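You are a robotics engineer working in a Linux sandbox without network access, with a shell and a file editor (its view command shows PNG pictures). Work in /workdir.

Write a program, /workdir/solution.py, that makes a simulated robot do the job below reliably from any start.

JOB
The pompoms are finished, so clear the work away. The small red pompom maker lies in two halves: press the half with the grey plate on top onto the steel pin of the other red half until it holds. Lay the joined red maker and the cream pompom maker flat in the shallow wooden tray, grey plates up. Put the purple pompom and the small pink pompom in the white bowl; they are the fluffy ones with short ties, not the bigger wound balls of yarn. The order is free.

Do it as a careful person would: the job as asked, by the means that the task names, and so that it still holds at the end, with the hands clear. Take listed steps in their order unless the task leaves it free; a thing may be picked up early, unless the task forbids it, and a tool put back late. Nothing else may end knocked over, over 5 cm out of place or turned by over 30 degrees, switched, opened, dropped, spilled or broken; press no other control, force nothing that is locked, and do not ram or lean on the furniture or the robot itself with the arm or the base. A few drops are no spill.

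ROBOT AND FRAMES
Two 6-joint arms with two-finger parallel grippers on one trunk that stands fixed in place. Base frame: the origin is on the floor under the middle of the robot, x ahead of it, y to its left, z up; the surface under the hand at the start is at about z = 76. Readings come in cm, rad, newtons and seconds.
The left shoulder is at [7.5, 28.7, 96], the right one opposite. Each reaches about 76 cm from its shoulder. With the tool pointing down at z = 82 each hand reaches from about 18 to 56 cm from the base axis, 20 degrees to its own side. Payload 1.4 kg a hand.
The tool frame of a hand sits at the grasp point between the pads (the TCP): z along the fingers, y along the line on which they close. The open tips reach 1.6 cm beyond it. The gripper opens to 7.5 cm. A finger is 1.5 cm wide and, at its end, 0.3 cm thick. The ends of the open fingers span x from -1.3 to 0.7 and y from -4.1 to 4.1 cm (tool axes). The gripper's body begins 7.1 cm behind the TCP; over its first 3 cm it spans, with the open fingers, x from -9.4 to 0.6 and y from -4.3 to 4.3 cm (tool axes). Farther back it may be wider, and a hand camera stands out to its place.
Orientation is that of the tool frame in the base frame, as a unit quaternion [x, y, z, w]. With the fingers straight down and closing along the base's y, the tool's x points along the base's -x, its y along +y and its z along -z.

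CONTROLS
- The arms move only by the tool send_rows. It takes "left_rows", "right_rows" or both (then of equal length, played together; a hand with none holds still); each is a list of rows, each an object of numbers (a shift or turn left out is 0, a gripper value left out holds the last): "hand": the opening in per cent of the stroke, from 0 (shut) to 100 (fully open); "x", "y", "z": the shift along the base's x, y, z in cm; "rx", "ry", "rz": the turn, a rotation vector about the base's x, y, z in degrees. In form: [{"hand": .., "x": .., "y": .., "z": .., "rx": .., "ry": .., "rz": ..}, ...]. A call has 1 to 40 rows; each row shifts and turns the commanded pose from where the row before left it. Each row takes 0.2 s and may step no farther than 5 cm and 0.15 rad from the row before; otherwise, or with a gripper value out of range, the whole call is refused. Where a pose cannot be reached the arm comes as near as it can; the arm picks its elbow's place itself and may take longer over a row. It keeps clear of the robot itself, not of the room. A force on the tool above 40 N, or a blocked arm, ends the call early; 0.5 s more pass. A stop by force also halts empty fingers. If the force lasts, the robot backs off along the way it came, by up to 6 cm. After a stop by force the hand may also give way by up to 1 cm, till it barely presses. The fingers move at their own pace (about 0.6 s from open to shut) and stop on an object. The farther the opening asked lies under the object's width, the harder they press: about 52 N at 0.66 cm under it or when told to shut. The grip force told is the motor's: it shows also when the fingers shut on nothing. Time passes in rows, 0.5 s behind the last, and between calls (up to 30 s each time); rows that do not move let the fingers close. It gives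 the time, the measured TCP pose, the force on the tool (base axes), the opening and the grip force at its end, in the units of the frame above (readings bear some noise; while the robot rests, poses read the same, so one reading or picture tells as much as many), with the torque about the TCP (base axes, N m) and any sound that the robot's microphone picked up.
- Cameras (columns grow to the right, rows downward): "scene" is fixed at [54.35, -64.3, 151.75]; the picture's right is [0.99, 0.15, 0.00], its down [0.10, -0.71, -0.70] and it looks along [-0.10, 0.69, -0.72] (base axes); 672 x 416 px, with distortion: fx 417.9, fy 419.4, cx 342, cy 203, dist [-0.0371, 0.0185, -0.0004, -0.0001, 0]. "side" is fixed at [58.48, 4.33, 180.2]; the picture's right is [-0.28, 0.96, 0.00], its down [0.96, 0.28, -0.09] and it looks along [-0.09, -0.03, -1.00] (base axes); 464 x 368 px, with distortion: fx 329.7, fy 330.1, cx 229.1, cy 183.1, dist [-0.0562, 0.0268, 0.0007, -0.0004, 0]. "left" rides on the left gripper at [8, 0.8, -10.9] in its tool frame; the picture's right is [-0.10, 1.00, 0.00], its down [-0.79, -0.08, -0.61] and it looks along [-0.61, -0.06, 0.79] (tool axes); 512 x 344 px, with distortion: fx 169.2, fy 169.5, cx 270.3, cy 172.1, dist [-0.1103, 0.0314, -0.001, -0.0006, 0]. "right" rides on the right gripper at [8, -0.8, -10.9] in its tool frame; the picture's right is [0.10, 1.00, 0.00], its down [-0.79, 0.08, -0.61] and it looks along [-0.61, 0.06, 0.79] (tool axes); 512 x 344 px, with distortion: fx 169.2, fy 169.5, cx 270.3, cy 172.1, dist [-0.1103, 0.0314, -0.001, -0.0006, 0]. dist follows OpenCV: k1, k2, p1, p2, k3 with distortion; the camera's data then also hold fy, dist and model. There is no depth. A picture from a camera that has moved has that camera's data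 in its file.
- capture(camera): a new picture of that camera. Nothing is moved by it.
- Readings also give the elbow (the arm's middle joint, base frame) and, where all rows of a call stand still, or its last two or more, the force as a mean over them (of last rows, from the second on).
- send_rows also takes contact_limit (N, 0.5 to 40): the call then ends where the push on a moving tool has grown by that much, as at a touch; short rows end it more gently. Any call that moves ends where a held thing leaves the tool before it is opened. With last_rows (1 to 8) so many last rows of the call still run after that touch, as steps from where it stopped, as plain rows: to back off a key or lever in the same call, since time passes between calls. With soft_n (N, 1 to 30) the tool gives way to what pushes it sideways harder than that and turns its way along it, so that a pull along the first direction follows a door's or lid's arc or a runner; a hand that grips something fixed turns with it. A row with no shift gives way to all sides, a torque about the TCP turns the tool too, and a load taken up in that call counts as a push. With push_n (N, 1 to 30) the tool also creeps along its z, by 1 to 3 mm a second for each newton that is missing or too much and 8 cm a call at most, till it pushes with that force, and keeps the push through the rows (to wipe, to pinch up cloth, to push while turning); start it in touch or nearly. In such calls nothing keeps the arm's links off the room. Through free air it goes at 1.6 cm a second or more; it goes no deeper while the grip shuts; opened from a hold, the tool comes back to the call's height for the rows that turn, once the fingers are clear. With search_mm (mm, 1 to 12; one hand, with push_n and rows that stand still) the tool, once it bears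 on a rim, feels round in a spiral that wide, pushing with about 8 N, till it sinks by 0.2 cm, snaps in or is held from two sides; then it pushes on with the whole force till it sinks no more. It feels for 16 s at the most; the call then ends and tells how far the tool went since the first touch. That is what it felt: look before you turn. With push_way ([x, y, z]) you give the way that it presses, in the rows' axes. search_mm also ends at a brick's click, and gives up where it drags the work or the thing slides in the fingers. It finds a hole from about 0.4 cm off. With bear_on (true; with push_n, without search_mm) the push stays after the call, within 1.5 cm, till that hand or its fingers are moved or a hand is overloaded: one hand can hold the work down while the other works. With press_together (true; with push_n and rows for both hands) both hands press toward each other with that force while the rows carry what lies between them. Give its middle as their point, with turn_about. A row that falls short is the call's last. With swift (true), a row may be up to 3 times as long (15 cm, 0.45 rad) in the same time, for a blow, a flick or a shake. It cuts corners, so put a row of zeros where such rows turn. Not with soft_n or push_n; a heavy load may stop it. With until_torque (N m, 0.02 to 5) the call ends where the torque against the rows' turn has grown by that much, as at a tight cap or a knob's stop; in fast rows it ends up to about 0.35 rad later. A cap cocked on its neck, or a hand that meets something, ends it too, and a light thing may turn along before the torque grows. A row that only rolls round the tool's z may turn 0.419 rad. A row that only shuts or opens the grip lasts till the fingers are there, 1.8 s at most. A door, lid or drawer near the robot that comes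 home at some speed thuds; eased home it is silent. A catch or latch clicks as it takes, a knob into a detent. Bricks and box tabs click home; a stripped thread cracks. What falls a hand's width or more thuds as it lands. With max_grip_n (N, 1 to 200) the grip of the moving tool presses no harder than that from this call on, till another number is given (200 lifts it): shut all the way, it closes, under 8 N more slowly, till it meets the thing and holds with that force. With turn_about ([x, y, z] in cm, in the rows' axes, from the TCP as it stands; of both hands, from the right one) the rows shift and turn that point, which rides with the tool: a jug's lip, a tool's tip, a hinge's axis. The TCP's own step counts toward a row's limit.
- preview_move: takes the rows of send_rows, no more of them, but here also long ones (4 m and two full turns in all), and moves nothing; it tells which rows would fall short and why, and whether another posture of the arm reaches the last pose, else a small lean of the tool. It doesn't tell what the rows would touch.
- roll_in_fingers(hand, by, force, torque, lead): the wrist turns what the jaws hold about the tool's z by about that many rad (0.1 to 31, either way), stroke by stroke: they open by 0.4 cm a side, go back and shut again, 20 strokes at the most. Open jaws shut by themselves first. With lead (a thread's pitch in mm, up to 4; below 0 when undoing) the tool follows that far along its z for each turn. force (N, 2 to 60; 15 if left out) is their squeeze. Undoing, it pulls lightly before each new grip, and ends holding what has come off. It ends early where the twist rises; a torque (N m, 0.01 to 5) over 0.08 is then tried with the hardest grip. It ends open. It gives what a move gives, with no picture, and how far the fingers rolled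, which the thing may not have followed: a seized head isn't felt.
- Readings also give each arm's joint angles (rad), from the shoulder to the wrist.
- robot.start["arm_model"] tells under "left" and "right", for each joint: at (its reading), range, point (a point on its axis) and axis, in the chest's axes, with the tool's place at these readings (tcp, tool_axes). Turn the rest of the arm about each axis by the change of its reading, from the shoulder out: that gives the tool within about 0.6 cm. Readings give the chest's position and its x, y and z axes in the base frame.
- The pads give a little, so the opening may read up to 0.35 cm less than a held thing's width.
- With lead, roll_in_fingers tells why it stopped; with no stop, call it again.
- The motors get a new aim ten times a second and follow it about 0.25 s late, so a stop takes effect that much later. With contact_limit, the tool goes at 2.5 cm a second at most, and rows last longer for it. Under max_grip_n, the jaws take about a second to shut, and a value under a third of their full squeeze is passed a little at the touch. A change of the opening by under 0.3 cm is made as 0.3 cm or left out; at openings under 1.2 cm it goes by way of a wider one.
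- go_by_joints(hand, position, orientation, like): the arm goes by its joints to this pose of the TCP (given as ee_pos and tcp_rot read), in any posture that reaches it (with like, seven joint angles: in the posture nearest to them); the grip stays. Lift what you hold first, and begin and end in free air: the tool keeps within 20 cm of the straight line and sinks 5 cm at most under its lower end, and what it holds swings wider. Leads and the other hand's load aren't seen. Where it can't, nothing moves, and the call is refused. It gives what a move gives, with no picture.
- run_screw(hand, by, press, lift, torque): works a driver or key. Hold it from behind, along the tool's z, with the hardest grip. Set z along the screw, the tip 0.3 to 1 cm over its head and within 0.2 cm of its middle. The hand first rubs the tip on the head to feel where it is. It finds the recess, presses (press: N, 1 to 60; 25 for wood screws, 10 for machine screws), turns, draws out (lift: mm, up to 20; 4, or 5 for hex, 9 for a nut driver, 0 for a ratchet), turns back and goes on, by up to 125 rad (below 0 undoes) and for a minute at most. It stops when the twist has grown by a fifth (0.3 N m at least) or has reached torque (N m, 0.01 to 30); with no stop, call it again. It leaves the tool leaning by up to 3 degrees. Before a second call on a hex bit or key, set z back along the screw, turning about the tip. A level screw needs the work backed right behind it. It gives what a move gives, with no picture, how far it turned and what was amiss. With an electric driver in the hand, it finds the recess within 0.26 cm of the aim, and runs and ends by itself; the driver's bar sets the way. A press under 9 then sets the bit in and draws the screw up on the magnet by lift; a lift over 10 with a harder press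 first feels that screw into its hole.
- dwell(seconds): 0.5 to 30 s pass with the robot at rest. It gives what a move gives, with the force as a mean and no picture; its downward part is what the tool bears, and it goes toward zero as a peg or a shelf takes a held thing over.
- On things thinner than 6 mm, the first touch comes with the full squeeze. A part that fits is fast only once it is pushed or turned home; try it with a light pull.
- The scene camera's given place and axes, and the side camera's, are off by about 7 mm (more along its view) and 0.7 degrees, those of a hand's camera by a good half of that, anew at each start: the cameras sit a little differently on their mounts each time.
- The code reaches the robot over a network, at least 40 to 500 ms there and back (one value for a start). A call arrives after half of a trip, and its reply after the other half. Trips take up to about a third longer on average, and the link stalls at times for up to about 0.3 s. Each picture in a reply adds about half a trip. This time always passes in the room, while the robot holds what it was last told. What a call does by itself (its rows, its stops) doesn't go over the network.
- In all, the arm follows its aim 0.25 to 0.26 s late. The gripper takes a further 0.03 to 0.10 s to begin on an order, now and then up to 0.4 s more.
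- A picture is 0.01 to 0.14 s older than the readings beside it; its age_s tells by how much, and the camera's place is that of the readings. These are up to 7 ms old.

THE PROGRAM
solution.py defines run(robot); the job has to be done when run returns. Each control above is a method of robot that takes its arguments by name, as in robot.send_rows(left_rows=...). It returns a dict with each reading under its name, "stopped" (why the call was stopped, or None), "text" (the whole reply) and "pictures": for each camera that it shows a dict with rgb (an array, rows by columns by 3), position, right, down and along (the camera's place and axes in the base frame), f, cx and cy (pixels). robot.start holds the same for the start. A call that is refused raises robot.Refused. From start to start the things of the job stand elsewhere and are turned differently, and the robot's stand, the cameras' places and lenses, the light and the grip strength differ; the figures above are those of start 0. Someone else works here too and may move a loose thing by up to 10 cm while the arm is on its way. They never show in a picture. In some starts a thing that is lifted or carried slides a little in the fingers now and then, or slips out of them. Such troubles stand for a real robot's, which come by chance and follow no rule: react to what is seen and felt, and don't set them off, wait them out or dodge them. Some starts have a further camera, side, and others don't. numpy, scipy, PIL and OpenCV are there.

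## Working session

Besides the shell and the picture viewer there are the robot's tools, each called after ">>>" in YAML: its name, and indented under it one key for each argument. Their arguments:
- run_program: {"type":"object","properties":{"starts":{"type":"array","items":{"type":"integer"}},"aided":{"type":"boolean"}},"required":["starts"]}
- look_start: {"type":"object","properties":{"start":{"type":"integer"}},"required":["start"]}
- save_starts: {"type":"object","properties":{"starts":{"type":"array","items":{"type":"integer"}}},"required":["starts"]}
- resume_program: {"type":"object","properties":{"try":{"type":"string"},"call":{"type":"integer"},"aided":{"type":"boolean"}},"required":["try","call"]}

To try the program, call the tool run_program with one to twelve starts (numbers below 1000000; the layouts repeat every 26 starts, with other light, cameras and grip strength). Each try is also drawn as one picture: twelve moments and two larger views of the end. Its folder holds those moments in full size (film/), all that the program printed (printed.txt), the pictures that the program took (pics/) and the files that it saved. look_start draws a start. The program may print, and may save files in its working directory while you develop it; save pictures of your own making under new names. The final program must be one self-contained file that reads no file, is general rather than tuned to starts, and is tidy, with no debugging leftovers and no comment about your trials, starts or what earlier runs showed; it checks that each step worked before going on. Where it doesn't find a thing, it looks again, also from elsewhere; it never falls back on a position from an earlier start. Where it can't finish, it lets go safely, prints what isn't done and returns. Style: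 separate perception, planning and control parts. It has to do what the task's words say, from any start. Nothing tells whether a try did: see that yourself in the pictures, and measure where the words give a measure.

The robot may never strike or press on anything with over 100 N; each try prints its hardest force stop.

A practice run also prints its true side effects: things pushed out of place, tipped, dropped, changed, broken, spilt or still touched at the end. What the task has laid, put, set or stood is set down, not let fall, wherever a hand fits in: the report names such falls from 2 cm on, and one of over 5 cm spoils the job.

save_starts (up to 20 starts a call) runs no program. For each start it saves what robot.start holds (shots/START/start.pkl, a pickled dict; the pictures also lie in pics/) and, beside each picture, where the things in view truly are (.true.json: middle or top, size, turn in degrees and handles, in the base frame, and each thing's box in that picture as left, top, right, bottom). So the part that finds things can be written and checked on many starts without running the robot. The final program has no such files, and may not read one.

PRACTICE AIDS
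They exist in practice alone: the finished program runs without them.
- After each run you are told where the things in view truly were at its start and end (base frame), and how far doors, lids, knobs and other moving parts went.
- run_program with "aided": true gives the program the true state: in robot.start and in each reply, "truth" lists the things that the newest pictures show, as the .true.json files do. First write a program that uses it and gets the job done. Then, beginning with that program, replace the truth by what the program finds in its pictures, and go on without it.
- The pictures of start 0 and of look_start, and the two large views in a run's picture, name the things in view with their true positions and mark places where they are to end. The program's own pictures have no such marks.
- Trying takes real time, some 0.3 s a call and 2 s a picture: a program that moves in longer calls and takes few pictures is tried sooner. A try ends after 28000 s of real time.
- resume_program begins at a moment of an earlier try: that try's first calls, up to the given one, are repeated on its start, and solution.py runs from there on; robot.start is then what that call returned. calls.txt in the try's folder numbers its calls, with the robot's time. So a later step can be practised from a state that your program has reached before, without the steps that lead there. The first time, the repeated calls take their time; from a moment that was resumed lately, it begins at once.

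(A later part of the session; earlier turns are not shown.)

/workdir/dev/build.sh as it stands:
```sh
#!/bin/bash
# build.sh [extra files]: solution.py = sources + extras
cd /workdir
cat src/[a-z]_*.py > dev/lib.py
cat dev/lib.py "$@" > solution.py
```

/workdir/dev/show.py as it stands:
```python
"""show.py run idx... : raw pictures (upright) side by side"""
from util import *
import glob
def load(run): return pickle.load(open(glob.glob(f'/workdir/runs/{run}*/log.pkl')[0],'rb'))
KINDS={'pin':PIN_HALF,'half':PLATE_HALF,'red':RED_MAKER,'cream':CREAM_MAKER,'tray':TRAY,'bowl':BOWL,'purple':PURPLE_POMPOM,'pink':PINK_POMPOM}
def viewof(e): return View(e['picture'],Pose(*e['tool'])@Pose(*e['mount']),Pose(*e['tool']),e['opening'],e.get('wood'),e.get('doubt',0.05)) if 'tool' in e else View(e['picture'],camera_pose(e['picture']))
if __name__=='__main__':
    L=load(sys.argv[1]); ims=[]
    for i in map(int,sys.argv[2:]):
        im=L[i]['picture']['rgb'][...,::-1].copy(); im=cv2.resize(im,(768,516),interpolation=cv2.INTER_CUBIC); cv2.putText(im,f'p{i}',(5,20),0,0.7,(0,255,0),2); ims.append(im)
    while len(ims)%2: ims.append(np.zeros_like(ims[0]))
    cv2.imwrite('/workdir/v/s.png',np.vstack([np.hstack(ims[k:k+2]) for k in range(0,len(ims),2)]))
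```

```bash
cd /workdir; dev/build.sh; cat dev/util.py | head -12; time python3 dev/t22.py | cut -c1-230
```

```text
import sys,pickle; sys.path.insert(0,'/workdir/dev'); sys.path.insert(0,'/workdir')
from lib import *; from mont import mont
cv2.setNumThreads(1); np.set_printoptions(precision=2,suppress=True,linewidth=170)
def toolof(r,side): return Pose(Rotation.from_quat(r[side+'_tcp_rot']).as_matrix(),np.array(r[side+'_ee_pos']))
def overlay(v,items,n=480,pad=12,gamma=0.75):
    uv=np.vstack([trace(v,pieces,pose).pixels for pieces,pose,_ in items]); c=(uv.min(0)+uv.max(0))/2; Z=n/(np.ptp(uv,axis=0).max()+pad)
    A=np.array([[Z,0,n/2-Z*c[0]],[0,Z,n/2-Z*c[1]]]); im=cv2.warpAffine(v.rgb[...,::-1].copy(),A,(n,n),flags=cv2.INTER_CUBIC)
    im=(255*(im/255.)**gamma).astype(np.uint8)
    for k,(pieces,pose,hid) in enumerate(items):
        o=trace(v,pieces,pose,hid)
        for a in o.pixels: cv2.circle(im,tuple(np.round(A@np.r_[a,1]).astype(int)),1,[(0,255,0),(255,255,0),(0,255,255)][k%3],-1)
    return im
 0 pin~ l 2.2 l28/28 s3.8/4.8 | half r 0.0 l0/0 s4.1/8.0 | red~ 0.7 | red l0.0 | cream r 6.4 l46/46 s2.3/5.9 | purple r12.1 l56/46 s2.5/3.7 z0.8 | pink~ l 1.8 l20/0 s3.6/6.0 | pink r 9.6 l0/35 s9.6/3.5 z3.3 14s
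 1 half r 0.0 l0/0 s5.9/10.6 | red~ 0.5 | red l0.0 | cream r 6.0 l46/46 s3.9/3.6 | purple r 9.5 l50/41 s2.0/3.8 z1.4 | pink r11.0 l46/35 s2.3/4.0 z3.2 9s
 2 half r 0.0 l0/0 s5.4/13.2 | red 0.0 | cream r 1.4 l20/20 s3.4/13.7 | purple r 6.5 l35/20 s5.8/4.1 z1.4 | pink r11.6 l35/10 s2.9/4.6 z1.2 9s
 3 half r 0.0 l0/0 s5.7/9.0 | red~ 0.7 | red l0.0 | cream r 3.0 l35/35 s3.9/5.2 | purple r 9.6 l41/46 s3.4/3.5 z2.0 | pink r10.3 l41/35 s4.5/3.5 z3.3 8s
 4 pin~ r 0.8 l10/10 s4.3/15.2 | half r 0.0 l0/0 s11.5/10.4 | red~ 0.2 | red l0.0 | cream l 3.3 l28/28 s3.5/6.7 | purple r 7.1 l50/28 s2.9/4.2 z0.8 | pink~ l 1.2 l0/0 s4.9/10.3 | pink r 5.5 l0/20 s9.1/5.1 z2.7 22s
 5 half r 0.0 l0/0 s3.6/10.3 | red~ 0.1 | red l0.0 | cream l 3.9 l35/35 s4.1/5.4 | purple r 8.5 l46/35 s3.3/5.6 z2.0 | pink r 8.3 l46/20 s3.0/3.5 z2.7 12s
 6 half r 0.0 l0/0 s4.1/9.4 | red~ 0.2 | red l0.0 | cream r 7.3 l46/46 s2.3/2.4 | purple r10.9 l56/35 s2.5/3.9 z0.8 | pink~ l 1.5 l20/0 s3.6/10.9 | pink r 7.4 l15/28 s3.6/4.0 z3.2 16s
 7 pin~ r 0.8 l10/10 s6.6/14.2 | half r 0.0 l0/0 s5.7/9.6 | red~ 0.5 | red l0.0 | cream r 3.9 l41/41 s3.7/3.2 | purple r 7.5 l41/28 s3.4/5.3 z1.4 | pink r 6.9 l41/20 s4.3/5.8 z2.7 14s
 8 pin~ r 0.3 l0/0 s5.9/10.7 | half r 0.0 l0/0 s5.9/10.2 | red~ 0.4 | red l0.0 | cream r 5.7 l46/46 s3.9/3.1 | purple r 9.5 l50/41 s2.0/3.7 z1.4 | pink~ l 3.7 l28/0 s5.2/5.7 | pink r 9.0 l0/35 s9.1/5.5 z3.3 16s
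 9 pin~ l 2.7 l28/28 s4.3/5.5 | half r 0.0 l0/0 s5.9/8.4 | red~ 0.2 | red l0.0 | cream l 7.8 l46/46 s2.2/8.5 | purple r13.4 l50/56 s2.0/2.5 z2.0 | pink r15.6 l46/53 s2.4/3.7 z5.1 12s
10 pin~ r 1.4 l20/20 s6.5/17.0 | half r 0.0 l0/0 s3.6/8.0 | red 2.4 | cream l 3.9 l35/35 s4.1/8.2 | purple r 9.9 l46/46 s3.3/3.7 z2.0 | pink r10.8 l46/35 s3.0/3.7 z3.3 11s
11 half r 0.0 l0/0 s4.1/10.9 | red~ 0.5 | red l0.0 | cream l 6.8 l46/46 s4.3/7.8 | purple r11.0 l56/41 s2.5/4.1 z0.8 | pink r13.2 l53/35 s2.1/5.8 z2.7 10s
12 half r 0.0 l0/0 s5.9/10.8 | red~ 0.5 | red l0.0 | cream r 5.5 l46/46 s4.0/3.7 | purple r10.4 l50/46 s2.0/4.1 z1.4 | pink r11.2 l46/35 s2.4/4.0 z3.3 9s
13 half r 5.7 l0/0 s8.3/9.9 | red 0.0 | cream r 7.9 l46/46 s3.5/8.5 | purple r10.8 l56/28 s2.5/4.5 z0.8 | pink~ l 1.8 l20/0 s3.6/6.0 | pink r 5.5 l0/20 s9.2/5.5 z2.7 13s
14 pin~ r 0.3 l0/0 s7.3/8.8 | half r 0.0 l0/0 s3.6/8.4 | red~ 0.2 | red l0.0 | cream l 3.9 l35/35 s4.1/6.6 | purple r 7.8 l46/28 s3.3/5.2 z1.4 | pink r 7.5 l46/20 s3.0/5.9 z2.7 14s
15 half r 0.0 l0/0 s3.6/7.7 | red~ 0.5 | red l0.0 | cream l 3.9 l35/35 s4.1/4.7 | purple r 7.8 l46/28 s3.3/5.9 z1.4 | pink r 7.5 l46/20 s3.0/6.7 z2.7 12s
16 half r 0.0 l0/0 s3.6/11.3 | red~ 0.3 | red l0.0 | cream l 3.9 l35/35 s4.1/5.7 | purple r 7.2 l46/20 s3.3/5.0 z1.4 | pink r 7.6 l46/20 s3.0/9.1 z2.7 13s
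17 half r 0.0 l0/0 s13.1/9.2 | red~ 0.2 | red l0.0 | cream l 0.7 l15/15 s3.7/9.9 | purple r 7.7 l41/28 s4.0/3.7 z1.4 | pink r 7.8 l46/20 s2.8/4.4 z2.7 13s
18 half r 0.0 l0/0 s4.1/8.1 | red~ 0.2 | red l0.0 | cream r 6.5 l46/46 s2.3/7.9 | purple r14.1 l56/53 s2.5/2.8 z1.4 | pink r16.6 l53/50 s2.1/4.8 z4.5 9s
19 half r 0.0 l0/0 s3.6/6.7 | red~ 0.3 | red l0.0 | cream l 3.9 l35/35 s4.1/6.9 | purple r 9.1 l46/41 s3.3/3.9 z2.0 | pink r10.2 l46/35 s3.0/4.4 z3.2 10s
20 pin~ r 0.6 l10/10 s4.3/14.3 | half r 0.0 l0/0 s12.4/9.6 | red 5.3 | cream r 3.3 l41/41 s3.7/5.5 | purple r 6.9 l41/20 s3.4/4.9 z1.4 | pink r 6.9 l41/20 s4.5/8.4 z2.7 13s
21 pin~ r 1.2 l10/10 s3.6/12.6 | half r 0.0 l0/0 s3.6/7.9 | red~ 0.4 | red l0.0 | cream l 3.9 l35/35 s4.1/7.8 | purple r 7.9 l46/28 s3.3/4.4 z1.4 | pink r 7.5 l46/20 s3.0/5.1 z2.7 15s
22 half r 0.0 l0/0 s5.5/8.6 | red 0.0 | cream r 1.8 l28/28 s4.1/5.0 | purple r 6.4 l35/20 s5.8/5.4 z1.4 | pink r 6.4 l35/20 s4.6/8.8 z2.7 11s
23 half r 0.0 l0/0 s5.7/6.9 | red 1.0 | cream r 3.4 l41/41 s3.7/3.6 | purple r10.6 l41/46 s3.4/2.5 z2.0 | pink r11.6 l41/41 s4.4/4.9 z3.9 8s
24 half r 0.0 l0/0 s3.6/9.1 | red 0.3 | cream l 3.9 l35/35 s4.1/5.4 | purple r10.0 l46/46 s3.3/3.6 z2.0 | pink r10.9 l46/35 s3.0/3.6 z3.3 9s
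25 half~ r 7.7 l41/41 s10.5/11.6 | half l 0.0 l0/0 s6.3/11.9 | red 0.0 | cream l 3.3 l28/28 s3.5/6.6 | purple r 6.8 l50/20 s2.9/5.0 z0.8 | pink~ l 1.0 l10/0 s5.4/9.3 | pink r 5.5 l0/20 s4.8/8.3 z2.7 18s
real	2m40.120s
user	5m4.640s
sys	0m10.474s
```

```bash
cd /workdir; cat dev/trace.py dev/faults.py > /tmp/extra.py; dev/build.sh /tmp/extra.py
```

```text
(no output)
```

>>> run_program:
  starts: [53,80,58,59,60,61]
  aided: true

```text
start 53: the program ran to its end; ended at 633 s after 454 calls; force stops 0; side effects: pompom maker was let fall 4 cm into its place; picture: runs/025_start53/film.png
truly, at the start (base frame, cm): pompom maker middle [39.1, -7.9, 76.8], turned 98.0 degrees; wooden tray top [38.1, 19.8, 76.3], turned -79.0 degrees; pompom middle [70.9, -10.2, 78.6]; bowl top [66.3, -27.4, 76.8], turned -7.0 degrees; pompom middle [58.3, 10.0, 78.0]; red second lower arch middle [38.5, -8.3, 77.1], turned to 0.0 degrees (shut 0.0, open 180.0); red first lower arch middle [39.7, -7.5, 77.1], turned to 0.0 degrees (shut 0.0, open 180.0); wooden tray middle [38.1, 19.8, 77.5], turned -79.0 degrees; pompom maker half middle [46.0, -22.0, 76.8], turned -90.0 degrees; red first upper arch middle [45.3, -22.4, 76.5], turned to 0.0 degrees (shut 0.0, open 180.0); red second upper arch middle [46.7, -21.7, 76.5], turned to 0.0 degrees (shut 0.0, open 180.0); cream first upper arch middle [60.9, -4.3, 78.1], turned to 0.0 degrees (shut 0.0, open 180.0); pompom maker half middle [62.0, -4.0, 78.5], turned -90.0 degrees; cream first lower arch middle [60.9, -4.3, 77.2], turned to 0.0 degrees (shut 0.0, open 180.0); cream second upper arch middle [63.1, -3.7, 78.1], turned to 0.0 degrees (shut 0.0, open 180.0); cream second lower arch middle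 [63.1, -3.7, 77.2], turned to 0.0 degrees (shut 0.0, open 180.0)
truly, at the end (base frame, cm): pompom maker middle [37.1, 26.1, 78.9], turned -47.0 degrees; wooden tray top [38.1, 19.8, 76.3], turned -79.0 degrees; pompom maker middle [33.7, 19.9, 78.9], turned -68.0 degrees; pompom middle [67.8, -26.9, 79.6]; bowl top [66.3, -27.4, 76.8], turned -7.0 degrees; pompom middle [62.8, -27.7, 79.8]; red second lower arch middle [36.4, 25.9, 78.6], turned to 0.0 degrees (shut 0.0, open 180.0); red first lower arch middle [37.9, 26.3, 78.6], turned to 0.0 degrees (shut 0.0, open 180.0); red first upper arch middle [36.4, 25.9, 77.5], turned to 0.0 degrees (shut 0.0, open 180.0); red second upper arch middle [37.9, 26.3, 77.5], turned to 0.0 degrees (shut 0.0, open 180.0); pompom maker half middle [37.1, 26.1, 77.2], turned 132.0 degrees; cream second lower arch middle [32.5, 19.8, 78.5], turned to 0.0 degrees (shut 0.0, open 180.0); cream first lower arch middle [34.8, 20.0, 78.5], turned to 0.0 degrees (shut 0.0, open 180.0); cream second upper arch middle [32.5, 19.7, 77.6], turned to 0.0 degrees (shut 0.0, open 180.0); cream first upper arch middle [34.8, 20.0, 77.6], turned to 0.0 degrees (shut 0.0, open 180.0); wooden tray middle [38.1, 19.8, 77.5], turned -79.0 degrees
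truly, parts that move: red second lower arch turns from 0 (shut) to 180 (open) degrees: 0 at the start, 0 to 0 on the way, 0 at the end; red first lower arch turns from 0 (shut) to 180 (open) degrees: 0 at the start, 0 to 0 on the way, 0 at the end; red first upper arch turns from 0 (shut) to 180 (open) degrees: 0 at the start, 0 to 0 on the way, 0 at the end; red second upper arch turns from 0 (shut) to 180 (open) degrees: 0 at the start, 0 to 0 on the way, 0 at the end; cream first upper arch turns from 0 (shut) to 180 (open) degrees: 0 at the start, 0 to 0 on the way, 0 at the end; cream first lower arch turns from 0 (shut) to 180 (open) degrees: 0 at the start, 0 to 0 on the way, 0 at the end; cream second upper arch turns from 0 (shut) to 180 (open) degrees: 0 at the start, 0 to 0 on the way, 0 at the end; cream second lower arch turns from 0 (shut) to 180 (open) degrees: 0 at the start, 0 to 0 on the way, 0 at the end
Looking again: the right arm was stopped: the held thing left the tool.
Looking again: the right arm was stopped: the held thing left the tool.
Looking again: the right arm was stopped: the held thing left the tool.
Looking again: the right arm was stopped: the held thing left the tool.
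Done: both makers lie in the tray and both pompoms in the bowl.
calls 454 pictures 67 time 632.7 cpu 58

start 80: the program ran to its end; ended at 838 s after 475 calls; force stops 0; side effects: none; picture: runs/025_start80/film.png
truly, at the start (base frame, cm): pompom maker middle [32.4, -11.5, 76.8], turned -81.0 degrees; wooden tray top [32.1, 7.7, 76.3], turned -10.0 degrees; pompom middle [60.9, -10.2, 78.6]; bowl top [57.4, -28.2, 76.8], turned 143.0 degrees; pompom middle [48.3, 10.0, 78.0]; red first lower arch middle [31.8, -12.0, 77.1], turned to 0.0 degrees (shut 0.0, open 180.0); wooden tray middle [32.1, 7.7, 77.5], turned -10.0 degrees; red second lower arch middle [33.0, -11.1, 77.1], turned to 0.0 degrees (shut 0.0, open 180.0); pompom maker half middle [36.0, -22.0, 76.8], turned -90.0 degrees; red first upper arch middle [35.3, -22.4, 76.5], turned to 0.0 degrees (shut 0.0, open 180.0); red second upper arch middle [36.7, -21.7, 76.5], turned to 0.0 degrees (shut 0.0, open 180.0); cream first upper arch middle [50.9, -4.3, 78.1], turned to 0.0 degrees (shut 0.0, open 180.0); pompom maker half middle [52.0, -4.0, 78.5], turned -90.0 degrees; cream first lower arch middle [50.9, -4.3, 77.2], turned to 0.0 degrees (shut 0.0, open 180.0); cream second upper arch middle [53.1, -3.7, 78.1], turned to 0.0 degrees (shut 0.0, open 180.0); cream second lower arch middle [53.1, -3.7, 77.2], turned to 0.0 degrees (shut 0.0, open 180.0)
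truly, at the end (base frame, cm): pompom maker middle [25.0, 7.9, 77.2], turned 134.0 degrees; wooden tray top [30.5, 5.6, 76.3], turned -19.0 degrees; pompom middle [59.0, -27.5, 79.6]; pompom middle [54.1, -29.4, 80.0]; orange first upper arch middle [49.9, 40.4, 78.1], turned to 0.0 degrees (shut 0.0, open 180.0); orange first lower arch middle [49.9, 40.4, 77.2], turned to 0.0 degrees (shut 0.0, open 180.0); pompom maker half middle [51.5, 40.5, 78.5], turned -98.0 degrees; comb middle [47.5, 58.0, 76.2], turned -82.0 degrees; pompom maker middle [51.5, 40.5, 76.8], turned -98.0 degrees; orange second upper arch middle [53.1, 40.6, 78.1], turned to -0.0 degrees (shut 0.0, open 180.0); orange second lower arch middle [53.1, 40.6, 77.2], turned to -0.0 degrees (shut 0.0, open 180.0); index card middle [47.5, -65.5, 76.1], turned -87.0 degrees; red second upper arch middle [25.3, 8.6, 78.6], turned to 0.0 degrees (shut 0.0, open 180.0); pompom maker half middle [25.0, 7.9, 78.9], turned -48.0 degrees; red first lower arch middle [25.2, 8.6, 77.5], turned to 0.0 degrees (shut 0.0, open 180.0); pompom tie middle [55.5, -25.5, 80.6]
truly, parts that move: red first lower arch turns from 0 (shut) to 180 (open) degrees: 0 at the start, 0 to 0 on the way, 0 at the end; red second lower arch turns from 0 (shut) to 180 (open) degrees: 0 at the start, 0 to 0 on the way, 0 at the end; red first upper arch turns from 0 (shut) to 180 (open) degrees: 0 at the start, 0 to 0 on the way, 0 at the end; red second upper arch turns from 0 (shut) to 180 (open) degrees: 0 at the start, 0 to 0 on the way, 0 at the end; cream first upper arch turns from 0 (shut) to 180 (open) degrees: 0 at the start, 0 to 0 on the way, 0 at the end; cream first lower arch turns from 0 (shut) to 180 (open)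 degrees: 0 at the start, 0 to 0 on the way, 0 at the end; cream second upper arch turns from 0 (shut) to 180 (open) degrees: 0 at the start, 0 to 0 on the way, 0 at the end; cream second lower arch turns from 0 (shut) to 180 (open) degrees: 0 at the start, 0 to 0 on the way, 0 at the end
Looking again: the right arm was stopped: the held thing left the tool.
Looking again: the fingers have missed the cream maker.
Looking again: the fingers have missed the cream maker.
Looking again: the fingers have missed the cream maker.
Looking again: the right arm was stopped: the held thing left the tool.
Done: both makers lie in the tray and both pompoms in the bowl.
calls 475 pictures 67 time 837.7 cpu 75

start 58: the program ran to its end; ended at 740 s after 394 calls; force stops 0; side effects: none; picture: runs/025_start58/film.png
truly, at the start (base frame, cm): pompom maker middle [36.1, -0.2, 76.8], turned 121.0 degrees; wooden tray top [41.3, 24.5, 76.3], turned 156.0 degrees; pompom middle [70.9, -5.2, 78.6]; bowl top [63.8, -27.1, 76.8], turned -73.0 degrees; pompom middle [58.3, 15.0, 78.0]; red second lower arch middle [35.7, -0.9, 77.1], turned to 0.0 degrees (shut 0.0, open 180.0); red first lower arch middle [36.5, 0.4, 77.1], turned to 0.0 degrees (shut 0.0, open 180.0); wooden tray middle [41.3, 24.5, 77.5], turned 156.0 degrees; pompom maker half middle [46.0, -17.0, 76.8], turned -90.0 degrees; red first upper arch middle [45.3, -17.4, 76.5], turned to 0.0 degrees (shut 0.0, open 180.0); red second upper arch middle [46.7, -16.7, 76.5], turned to 0.0 degrees (shut 0.0, open 180.0); cream first upper arch middle [60.9, 0.7, 78.1], turned to 0.0 degrees (shut 0.0, open 180.0); pompom maker half middle [62.0, 1.0, 78.5], turned -90.0 degrees; cream first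 lower arch middle [60.9, 0.7, 77.2], turned to 0.0 degrees (shut 0.0, open 180.0); pompom tie middle [63.0, 12.3, 76.4]; cream second upper arch middle [63.1, 1.3, 78.1], turned to 0.0 degrees (shut 0.0, open 180.0)
truly, at the end (base frame, cm): wooden tray top [41.3, 24.5, 76.3], turned 156.0 degrees; pompom middle [62.7, -26.6, 79.4]; bowl top [63.8, -27.1, 76.8], turned -73.0 degrees; pompom middle [67.8, -27.3, 80.4]; pompom maker half middle [36.1, 27.3, 78.9], turned -113.0 degrees; red first upper arch middle [35.4, 27.2, 78.6], turned to 0.0 degrees (shut 0.0, open 180.0); red second upper arch middle [36.9, 27.3, 78.6], turned to 0.0 degrees (shut 0.0, open 180.0); red first lower arch middle [35.4, 27.2, 77.5], turned to 0.0 degrees (shut 0.0, open 180.0); red second lower arch middle [36.9, 27.3, 77.5], turned to 0.0 degrees (shut 0.0, open 180.0); wooden tray middle [41.3, 24.5, 77.5], turned 156.0 degrees; cream first upper arch middle [46.3, 22.3, 78.5], turned to 0.0 degrees (shut 0.0, open 180.0); pompom maker half middle [47.3, 21.8, 78.9], turned -130.0 degrees; cream first lower arch middle [46.3, 22.3, 77.6], turned to 0.0 degrees (shut 0.0, open 180.0); cream second upper arch middle [48.4, 21.4, 78.5], turned to 0.0 degrees (shut 0.0, open 180.0); cream second lower arch middle [48.4, 21.4, 77.6], turned to 0.0 degrees (shut 0.0, open 180.0); orange first upper arch middle [59.9, 45.4, 78.1], turned to 0.0 degrees (shut 0.0, open 180.0)
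truly, parts that move: red second lower arch turns from 0 (shut) to 180 (open) degrees: 0 at the start, 0 to 0 on the way, 0 at the end; red first lower arch turns from 0 (shut) to 180 (open) degrees: 0 at the start, 0 to 0 on the way, 0 at the end; red first upper arch turns from 0 (shut) to 180 (open) degrees: 0 at the start, 0 to 0 on the way, 0 at the end; red second upper arch turns from 0 (shut) to 180 (open) degrees: 0 at the start, 0 to 0 on the way, 0 at the end; cream first upper arch turns from 0 (shut) to 180 (open) degrees: 0 at the start, 0 to 0 on the way, 0 at the end; cream first lower arch turns from 0 (shut) to 180 (open) degrees: 0 at the start, 0 to 0 on the way, 0 at the end; cream second upper arch turns from 0 (shut) to 180 (open) degrees: 0 at the start, 0 to 0 on the way, 0 at the end; orange first upper arch turns from 0 (shut) to 180 (open) degrees: 0 at the start, 0 to 0 on the way, 0 at the end
Looking again: the right arm was stopped: the held thing left the tool.
Done: both makers lie in the tray and both pompoms in the bowl.
calls 394 pictures 64 time 739.5 cpu 56

start 59: the program ran to its end; ended at 668 s after 465 calls; force stops 0; side effects: none; picture: runs/025_start59/film.png
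truly, at the start (base frame, cm): pompom maker middle [51.0, -17.0, 76.8], turned 7.0 degrees; wooden tray top [33.9, 25.7, 76.3], turned -46.0 degrees; pompom middle [65.9, -10.2, 78.6]; bowl top [58.9, -32.2, 76.8], turned 99.0 degrees; pompom middle [53.3, 10.0, 78.0]; wooden tray middle [33.9, 25.7, 77.5], turned -46.0 degrees; cream first upper arch middle [55.9, -4.3, 78.1], turned to 0.0 degrees (shut 0.0, open 180.0); pompom maker half middle [57.0, -4.0, 78.5], turned -90.0 degrees; cream first lower arch middle [55.9, -4.3, 77.2], turned to 0.0 degrees (shut 0.0, open 180.0); pompom tie middle [58.0, 7.3, 76.4]; cream second upper arch middle [58.1, -3.7, 78.1], turned to 0.0 degrees (shut 0.0, open 180.0); pompom maker half middle [41.0, -22.0, 76.8], turned -90.0 degrees; red first upper arch middle [40.3, -22.4, 76.5], turned to 0.0 degrees (shut 0.0, open 180.0); cream second lower arch middle [58.1, -3.7, 77.2], turned to 0.0 degrees (shut 0.0, open 180.0); red second upper arch middle [41.7, -21.7, 76.5], turned to 0.0 degrees (shut 0.0, open 180.0); red second lower arch middle [50.6, -16.4, 77.1], turned to 0.0 degrees (shut 0.0, open 180.0)
truly, at the end (base frame, cm): wooden tray top [33.9, 25.7, 76.3], turned -46.0 degrees; pompom middle [60.6, -31.8, 79.5]; bowl top [58.9, -32.2, 76.8], turned 99.0 degrees; pompom middle [55.5, -32.6, 80.0]; pompom maker half middle [29.9, 30.4, 78.9], turned -106.0 degrees; red first upper arch middle [29.2, 30.2, 78.6], turned to 0.0 degrees (shut 0.0, open 180.0); red second upper arch middle [30.7, 30.5, 78.6], turned to 0.0 degrees (shut 0.0, open 180.0); red second lower arch middle [29.2, 30.2, 77.5], turned to 0.0 degrees (shut 0.0, open 180.0); red first lower arch middle [30.7, 30.5, 77.5], turned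 to 0.0 degrees (shut 0.0, open 180.0); wooden tray middle [33.9, 25.7, 77.5], turned -46.0 degrees; pompom maker half middle [37.5, 22.4, 78.9], turned -75.0 degrees; cream second upper arch middle [38.5, 23.0, 78.5], turned to 0.0 degrees (shut 0.0, open 180.0); cream first upper arch middle [36.5, 21.8, 78.5], turned to 0.0 degrees (shut 0.0, open 180.0); cream second lower arch middle [38.5, 23.0, 77.6], turned to 0.0 degrees (shut 0.0, open 180.0); cream first lower arch middle [36.5, 21.8, 77.6], turned to 0.0 degrees (shut 0.0, open 180.0); orange first upper arch middle [54.9, 40.4, 78.1], turned to 0.0 degrees (shut 0.0, open 180.0)
truly, parts that move: cream first upper arch turns from 0 (shut) to 180 (open) degrees: 0 at the start, 0 to 0 on the way, 0 at the end; cream first lower arch turns from 0 (shut) to 180 (open) degrees: 0 at the start, 0 to 0 on the way, 0 at the end; cream second upper arch turns from 0 (shut) to 180 (open) degrees: 0 at the start, 0 to 0 on the way, 0 at the end; red first upper arch turns from 0 (shut) to 180 (open) degrees: 0 at the start, 0 to 0 on the way, 0 at the end; cream second lower arch turns from 0 (shut) to 180 (open) degrees: 0 at the start, 0 to 0 on the way, 0 at the end; red second upper arch turns from 0 (shut) to 180 (open) degrees: 0 at the start, 0 to 0 on the way, 0 at the end; red second lower arch turns from 0 (shut) to 180 (open) degrees: 0 at the start, 0 to 0 on the way, 0 at the end; orange first upper arch turns from 0 (shut) to 180 (open) degrees: 0 at the start, 0 to 0 on the way, 0 at the end
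Looking again: the right arm was stopped: the held thing left the tool.
Looking again: the right arm was stopped: the held thing left the tool.
Done: both makers lie in the tray and both pompoms in the bowl.
calls 465 pictures 70 time 667.7 cpu 68

start 60: the program ran to its end; ended at 1128 s after 521 calls; force stops 0; side effects: none; picture: runs/025_start60/film.png
truly, at the start (base frame, cm): pompom maker middle [41.5, -2.2, 76.8], turned -22.0 degrees; wooden tray top [42.0, 18.1, 76.3], turned -171.0 degrees; pompom middle [70.9, -10.2, 78.6]; bowl top [66.4, -27.3, 76.8], turned 103.0 degrees; pompom middle [58.3, 10.0, 78.0]; red second lower arch middle [41.4, -1.4, 77.1], turned to 0.0 degrees (shut 0.0, open 180.0); pompom maker half middle [46.0, -22.0, 76.8], turned -90.0 degrees; red first lower arch middle [41.6, -3.0, 77.1], turned to 0.0 degrees (shut 0.0, open 180.0); red first upper arch middle [45.3, -22.4, 76.5], turned to 0.0 degrees (shut 0.0, open 180.0); wooden tray middle [42.0, 18.1, 77.5], turned -171.0 degrees; red second upper arch middle [46.7, -21.7, 76.5], turned to 0.0 degrees (shut 0.0, open 180.0); cream first upper arch middle [60.9, -4.3, 78.1], turned to 0.0 degrees (shut 0.0, open 180.0); pompom maker half middle [62.0, -4.0, 78.5], turned -90.0 degrees; cream first lower arch middle [60.9, -4.3, 77.2], turned to 0.0 degrees (shut 0.0, open 180.0); cream second upper arch middle [63.1, -3.7, 78.1], turned to 0.0 degrees (shut 0.0, open 180.0); cream second lower arch middle [63.1, -3.7, 77.2], turned to 0.0 degrees (shut 0.0, open 180.0)
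truly, at the end (base frame, cm): pompom maker middle [38.0, -8.4, 76.8], turned 39.0 degrees; wooden tray top [42.0, 18.1, 76.3], turned -171.0 degrees; pompom middle [67.9, -27.3, 79.6]; bowl top [66.4, -27.3, 76.8], turned 103.0 degrees; pompom middle [63.1, -29.4, 80.3]; wooden tray middle [42.0, 18.1, 77.5], turned -171.0 degrees; cream first upper arch middle [47.2, 18.7, 78.5], turned to 0.0 degrees (shut 0.0, open 180.0); pompom maker half middle [48.4, 18.9, 78.9], turned -97.0 degrees; cream first lower arch middle [47.2, 18.7, 77.6], turned to 0.0 degrees (shut 0.0, open 180.0); orange first upper arch middle [59.9, 40.4, 78.1], turned to 0.0 degrees (shut 0.0, open 180.0); comb middle [57.5, 58.0, 76.2], turned -82.0 degrees; cream second upper arch middle [49.5, 19.1, 78.5], turned to 0.0 degrees (shut 0.0, open 180.0); orange first lower arch middle [59.9, 40.4, 77.2], turned to 0.0 degrees (shut 0.0, open 180.0); cream second lower arch middle [49.5, 19.1, 77.6], turned to 0.0 degrees (shut 0.0, open 180.0); pompom maker half middle [61.5, 40.5, 78.5], turned -98.0 degrees; index card middle [57.5, -65.5, 76.1], turned -87.0 degrees
truly, parts that move: red second lower arch turns from 0 (shut) to 180 (open) degrees: 0 at the start, 0 to 0 on the way, 0 at the end; red first lower arch turns from 0 (shut) to 180 (open) degrees: 0 at the start, 0 to 0 on the way, -0 at the end; red first upper arch turns from 0 (shut) to 180 (open) degrees: 0 at the start, 0 to 0 on the way, 0 at the end; red second upper arch turns from 0 (shut) to 180 (open) degrees: 0 at the start, 0 to 0 on the way, 0 at the end; cream first upper arch turns from 0 (shut) to 180 (open) degrees: 0 at the start, 0 to 0 on the way, 0 at the end; cream first lower arch turns from 0 (shut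) to 180 (open) degrees: 0 at the start, 0 to 0 on the way, 0 at the end; cream second upper arch turns from 0 (shut) to 180 (open) degrees: 0 at the start, 0 to 0 on the way, 0 at the end; cream second lower arch turns from 0 (shut) to 180 (open) degrees: 0 at the start, 0 to 0 on the way, 0 at the end
Looking again: the right arm was stopped: the held thing left the tool.
Looking again: the red half with the grey plate is not to be seen.
Looking again: the red half with the grey plate is not to be seen.
Looking again: the red half with the grey plate is not to be seen.
Looking again: the red half with the grey plate is not to be seen.
Looking again: the red half with the grey plate is not to be seen.
Looking again: the red half with the grey plate is not to be seen.
Looking again: the red half with the grey plate is not to be seen.
Looking again: the right arm was stopped: the held thing left the tool.
Looking again: the left arm was stopped: the held thing left the tool.
Not done: the red halves are not joined and not in the tray.
calls 521 pictures 116 time 1128.2 cpu 118

start 61: the program ran to its end; ended at 1055 s after 597 calls; force stops 0; side effects: none; picture: runs/025_start61/film.png
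truly, at the start (base frame, cm): pompom maker middle [52.8, 4.7, 76.8], turned 95.0 degrees; wooden tray top [39.4, 25.9, 76.3], turned -127.0 degrees; pompom maker middle [62.0, -4.0, 76.8], turned -90.0 degrees; pompom middle [70.9, -10.2, 78.6]; bowl top [72.1, -28.6, 76.8], turned -34.0 degrees; pompom middle [58.3, 10.0, 78.0]; pompom maker half middle [46.0, -22.0, 76.8], turned -90.0 degrees; red first upper arch middle [45.3, -22.4, 76.5], turned to 0.0 degrees (shut 0.0, open 180.0); red second upper arch middle [46.7, -21.7, 76.5], turned to 0.0 degrees (shut 0.0, open 180.0); wooden tray middle [39.4, 25.9, 77.5], turned -127.0 degrees; red second lower arch middle [52.2, 4.3, 77.1], turned to 0.0 degrees (shut 0.0, open 180.0); red first lower arch middle [53.4, 5.1, 77.1], turned to 0.0 degrees (shut 0.0, open 180.0); cream first upper arch middle [60.9, -4.3, 78.1], turned to 0.0 degrees (shut 0.0, open 180.0); pompom maker half middle [62.0, -4.0, 78.5], turned -90.0 degrees; cream first lower arch middle [60.9, -4.3, 77.2], turned to 0.0 degrees (shut 0.0, open 180.0); cream second upper arch middle [63.1, -3.7, 78.1], turned to 0.0 degrees (shut 0.0, open 180.0)
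truly, at the end (base frame, cm): pompom maker middle [43.3, 31.1, 77.2], turned 84.0 degrees; wooden tray top [39.4, 25.9, 76.3], turned -127.0 degrees; pompom middle [71.9, -27.8, 79.5]; bowl top [72.1, -28.6, 76.8], turned -34.0 degrees; pompom middle [68.1, -30.7, 81.3]; pompom maker half middle [43.3, 31.1, 78.9], turned 83.0 degrees; red second upper arch middle [42.6, 30.8, 78.6], turned to 0.0 degrees (shut 0.0, open 180.0); red first upper arch middle [44.0, 31.4, 78.6], turned to 0.0 degrees (shut 0.0, open 180.0); red second lower arch middle [42.6, 30.8, 77.5], turned to 0.0 degrees (shut 0.0, open 180.0); red first lower arch middle [44.0, 31.4, 77.5], turned to 0.0 degrees (shut 0.0, open 180.0); cream second upper arch middle [36.0, 22.5, 78.5], turned to 0.0 degrees (shut 0.0, open 180.0); pompom maker half middle [35.7, 21.4, 78.9], turned -36.0 degrees; wooden tray middle [39.4, 25.9, 77.5], turned -127.0 degrees; cream second lower arch middle [36.0, 22.5, 77.6], turned to 0.0 degrees (shut 0.0, open 180.0); cream first upper arch middle [35.3, 20.3, 78.5], turned to 0.0 degrees (shut 0.0, open 180.0); cream first lower arch middle [35.3, 20.3, 77.6], turned to 0.0 degrees (shut 0.0, open 180.0)
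truly, parts that move: red first upper arch turns from 0 (shut) to 180 (open) degrees: 0 at the start, 0 to 0 on the way, 0 at the end; red second upper arch turns from 0 (shut) to 180 (open) degrees: 0 at the start, 0 to 0 on the way, 0 at the end; red second lower arch turns from 0 (shut) to 180 (open) degrees: 0 at the start, 0 to 0 on the way, 0 at the end; red first lower arch turns from 0 (shut) to 180 (open) degrees: 0 at the start, 0 to 0 on the way, 0 at the end; cream first upper arch turns from 0 (shut) to 180 (open) degrees: 0 at the start, 0 to 0 on the way, 0 at the end; cream first lower arch turns from 0 (shut) to 180 (open) degrees: 0 at the start, 0 to 0 on the way, 0 at the end; cream second upper arch turns from 0 (shut) to 180 (open) degrees: 0 at the start, 0 to 0 on the way, 0 at the end; orange first upper arch turns from 0 (shut) to 180 (open) degrees: 0 at the start, 0 to 0 on the way, 0 at the end
Looking again: the right arm was stopped: the held thing left the tool.
Looking again: the pin half does not show under the hand.
Looking again: the right arm was stopped: the held thing left the tool.
Looking again: the right arm was stopped: the held thing left the tool.
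Looking again: the right arm was stopped: the held thing left the tool.
Looking again: the right arm was stopped: the held thing left the tool.
Done: both makers lie in the tray and both pompoms in the bowl.
calls 597 pictures 92 time 1055.2 cpu 78
```

```bash
cd /workdir; grep -v TEXT runs/025_start53/trace.txt | grep "FAULT\|see red\|see cream\|CHECK\|hold red\|hold cream" | cut -c1-170 | head -30; echo; grep -v TEXT runs/025_start60/trace.txt | cut -c1-200 | sed -n '1,34p'
```

```text
FAULTS {'half': 'drop', 'red': 'drop', 'cream': 'drop', 'purple': 'host', 'pink': 'drop'}
   FAULT let fall: half after 6/19 rows at [44.44, -16.65, 81.99]
   FAULT let fall: red after 10/39 rows at [36.43, -3.89, 83.4]
   #177 p25 see red 0.80 s1.0 [47.78 -4.27 76.29] d [-0.1 -1.   0.3] tilt [ 1.1 -0.8] err [-0.  -0.7]
   #181 p26 see red 0.78 s1.0 [47.65 -4.13 76.17] d [-0.1  0.1 -0.1] tilt [0.8 0.3] err [-0.2 -0.5]
   #206 p27 hold red [-1.13 -0.08  2.01] d [-0.21 -0.08 -0.06] turn [1.2 0.6 0.1]
   #231 p30 see red 0.81 s1.0 [37.49 25.64 75.88] d [ 0. -0. -0.] tilt [-0.   0.4] err [ 0.3 -0.5]
   #231 CHECK ['red'] True
   #237 p33 see cream 0.71 s0.9 [62.49 -3.28 75.78] d [ 0.4  1.4 -0.5] tilt [0.6 1.1] err [0.5 0.7]
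   #239 p34 see cream 0.71 s0.8 [62.41 -3.28 75.79] d [-0.1 -0.   0. ] tilt [0.4 1.5] err [0.4 0.7]
   #244 p35 see cream 0.57 s1.0 [62.38 -3.38 75.82] d [-0.  -0.1  0. ] tilt [-0.6 -0.1] err [0.4 0.6]
   FAULT let fall: cream after 20/25 rows at [38.99, 13.61, 84.56]
   #277 p40 see cream 0.68 s1.0 [33.76 19.47 76.04] d [-0. -0. -0.] tilt [0.4 0.9] err [ 0.1 -0.4]
   #277 CHECK ['cream'] True
   FAULT believed elsewhere: bowl [-8.5 -3.3  0. ]
   #342 CHECK ['purple'] True
   FAULT let fall: pink after 10/27 rows at [62.6, -6.2, 82.93]
   #445 CHECK ['pink'] True
   #450 p65 see red 0.78 s1.0 [37.55 25.66 75.91] d [ 0.1 -0.   0. ] tilt [-0.   0.1] err [ 0.5 -0.4]
   #450 p65 see cream 0.69 s1.0 [33.8  19.53 76.04] d [0. 0. 0.] tilt [0.6 0.8] 
   #450 CHECK ['red', 'cream'] True
   #453 CHECK ['purple', 'pink'] True

FAULTS {'half': 'drop', 'red': 'host', 'cream': 'drop', 'purple': 'host', 'pink': 'drop'}
#4 p1 SURVEY tray:[41.6 17.1]e1.1 bowl:[ 66.8 -26.5]e0.9 half:[ 46.3 -21.3]e0.7 pin:[41.7 -1.4]e0.8 cream:[62.3 -3.1] purple:[71.2 -9.3]e0.9 pink:[58.6 10.8]e0.9 {'scene': [0.0, 0.0], 'side': [0.0, 0.
ERRAND half ('pin', 'relay')
   #7 p2 see pin 0.84 s1.0 [41.72 -3.1  75.7 ] d [ 0.  -1.7 -0.3] tilt [-1.8 -1.3] err [ 0.2 -0.9]
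   #7 grasp right lean 0 az -20
   #13 p3 see pin 0.83 s1.0 [41.76 -2.82 75.74] d [0.  0.3 0. ] tilt [0.2 0.2] err [ 0.3 -0.6]
   #31 lowered, borne True off [-0.01 -0.04  0.09] lag 2.0
   #33 shut w 4.49 F 59.4
   #35 p4 hold pin [-0.21  0.01  2.15] d [ 0.09 -0.02  0.04] turn [ 0.9 -1.5 -0.6]
   #37 place [39. -9. 76.] cost 0.3 lean 2
   #52 lowered, borne True off [-0.11 -0.09  1.15] lag 2.0
#59 p8 SURVEY tray:[41.8 17.8]e0.4 bowl:[ 66.8 -27.4]e0.4 half:[ 46.4 -22.2]e0.4 pin:[38.9 -9.1]e0.4 cream:[62.3 -3.9] purple:[ 71.2 -10.1]e0.3 pink:[58.6 10. ]e0.3 {'scene': [0.1, 0.3], 'side': [0.0,
ERRAND half ('half', 'direct')
   #61 p9 see half 0.74 s1.0 [ 45.65 -22.19  75.55] d [-0.7 -0.  -0.4] tilt [-0.1 -1.1] err [-0.3 -0.2]
   #61 grasp right lean 0 az -88
   #66 p10 see half 0.79 s1.0 [ 45.8  -22.02  75.45] d [ 0.1  0.2 -0.1] tilt [ 0.7 -0.6] err [-0.2 -0. ]
   #80 lowered, borne True off [-0.05 -0.03  0.16] lag 1.9
   #82 shut w 4.49 F 59.2
   FAULT let fall: half after 22/32 rows at [42.79, -9.79, 83.67]
   #87 SETBACK the right arm was stopped: the held thing left the tool
   #88 SETBACK the red half with the grey plate is not in the hand
#97 p14 SURVEY tray:[41.8 17.8]e0.4 bowl:[ 66.4 -26.7]e0.6 half:MISSING pin:[38.9 -9.1]e1.1 cream:[62.1 -3.5] purple:[70.9 -9.7]e0.5 pink:[58.3 10.4]e0.4 {'scene': [0.1, 0.3], 'side': [-0.2, -0.4]}
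   #99 p15 discover half False
   #101 p16 discover half False
   #103 p17 discover half False
   #105 GO [24.14, -46.2, 98.83] [24.16, -46.2, 98.82] None
   #108 p18 discover half False
   #110 p19 discover half False
   #112 p20 discover half False
   #114 p21 discover half False
   #114 SETBACK the red half with the grey plate is not to be seen
#119 p23 SURVEY tray:[41.8 17.8]e0.4 bowl:[ 66.4 -26.7]e0.6 half:MISSING pin:[38.9 -9.1]e1.1 cream:[62.1 -3.5] purple:[70.9 -9.7]e0.5 pink:[58.3 10.4]e0.4 {'scene': [0.1, 0.3], 'side': [-0.2, -0.4]}
   #121 p24 discover half False
   #123 p25 discover half False
```

```bash
cd /workdir/dev; python3 - <<'EOF'
from show import *
ims=[]
def crop(run,i,box=None):
    L=load(run); im=L[i]['picture']['rgb'][...,::-1]
    if box: im=im[box[1]:box[3],box[0]:box[2]]
    im=cv2.resize(im,(640,430),interpolation=cv2.INTER_CUBIC); cv2.putText(im,f'{run} p{i}',(5,20),0,0.6,(0,255,0),2); ims.append(im)
crop('025_start53',65); crop('025_start53',26); crop('025_start60',15); crop('025_start60',14); crop('024_start53',8); crop('023_start42',44)
cv2.imwrite('/workdir/v/s.png',np.vstack([np.hstack(ims[k:k+2]) for k in range(0,6,2)]))
EOF
```

```text
(no output)
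```

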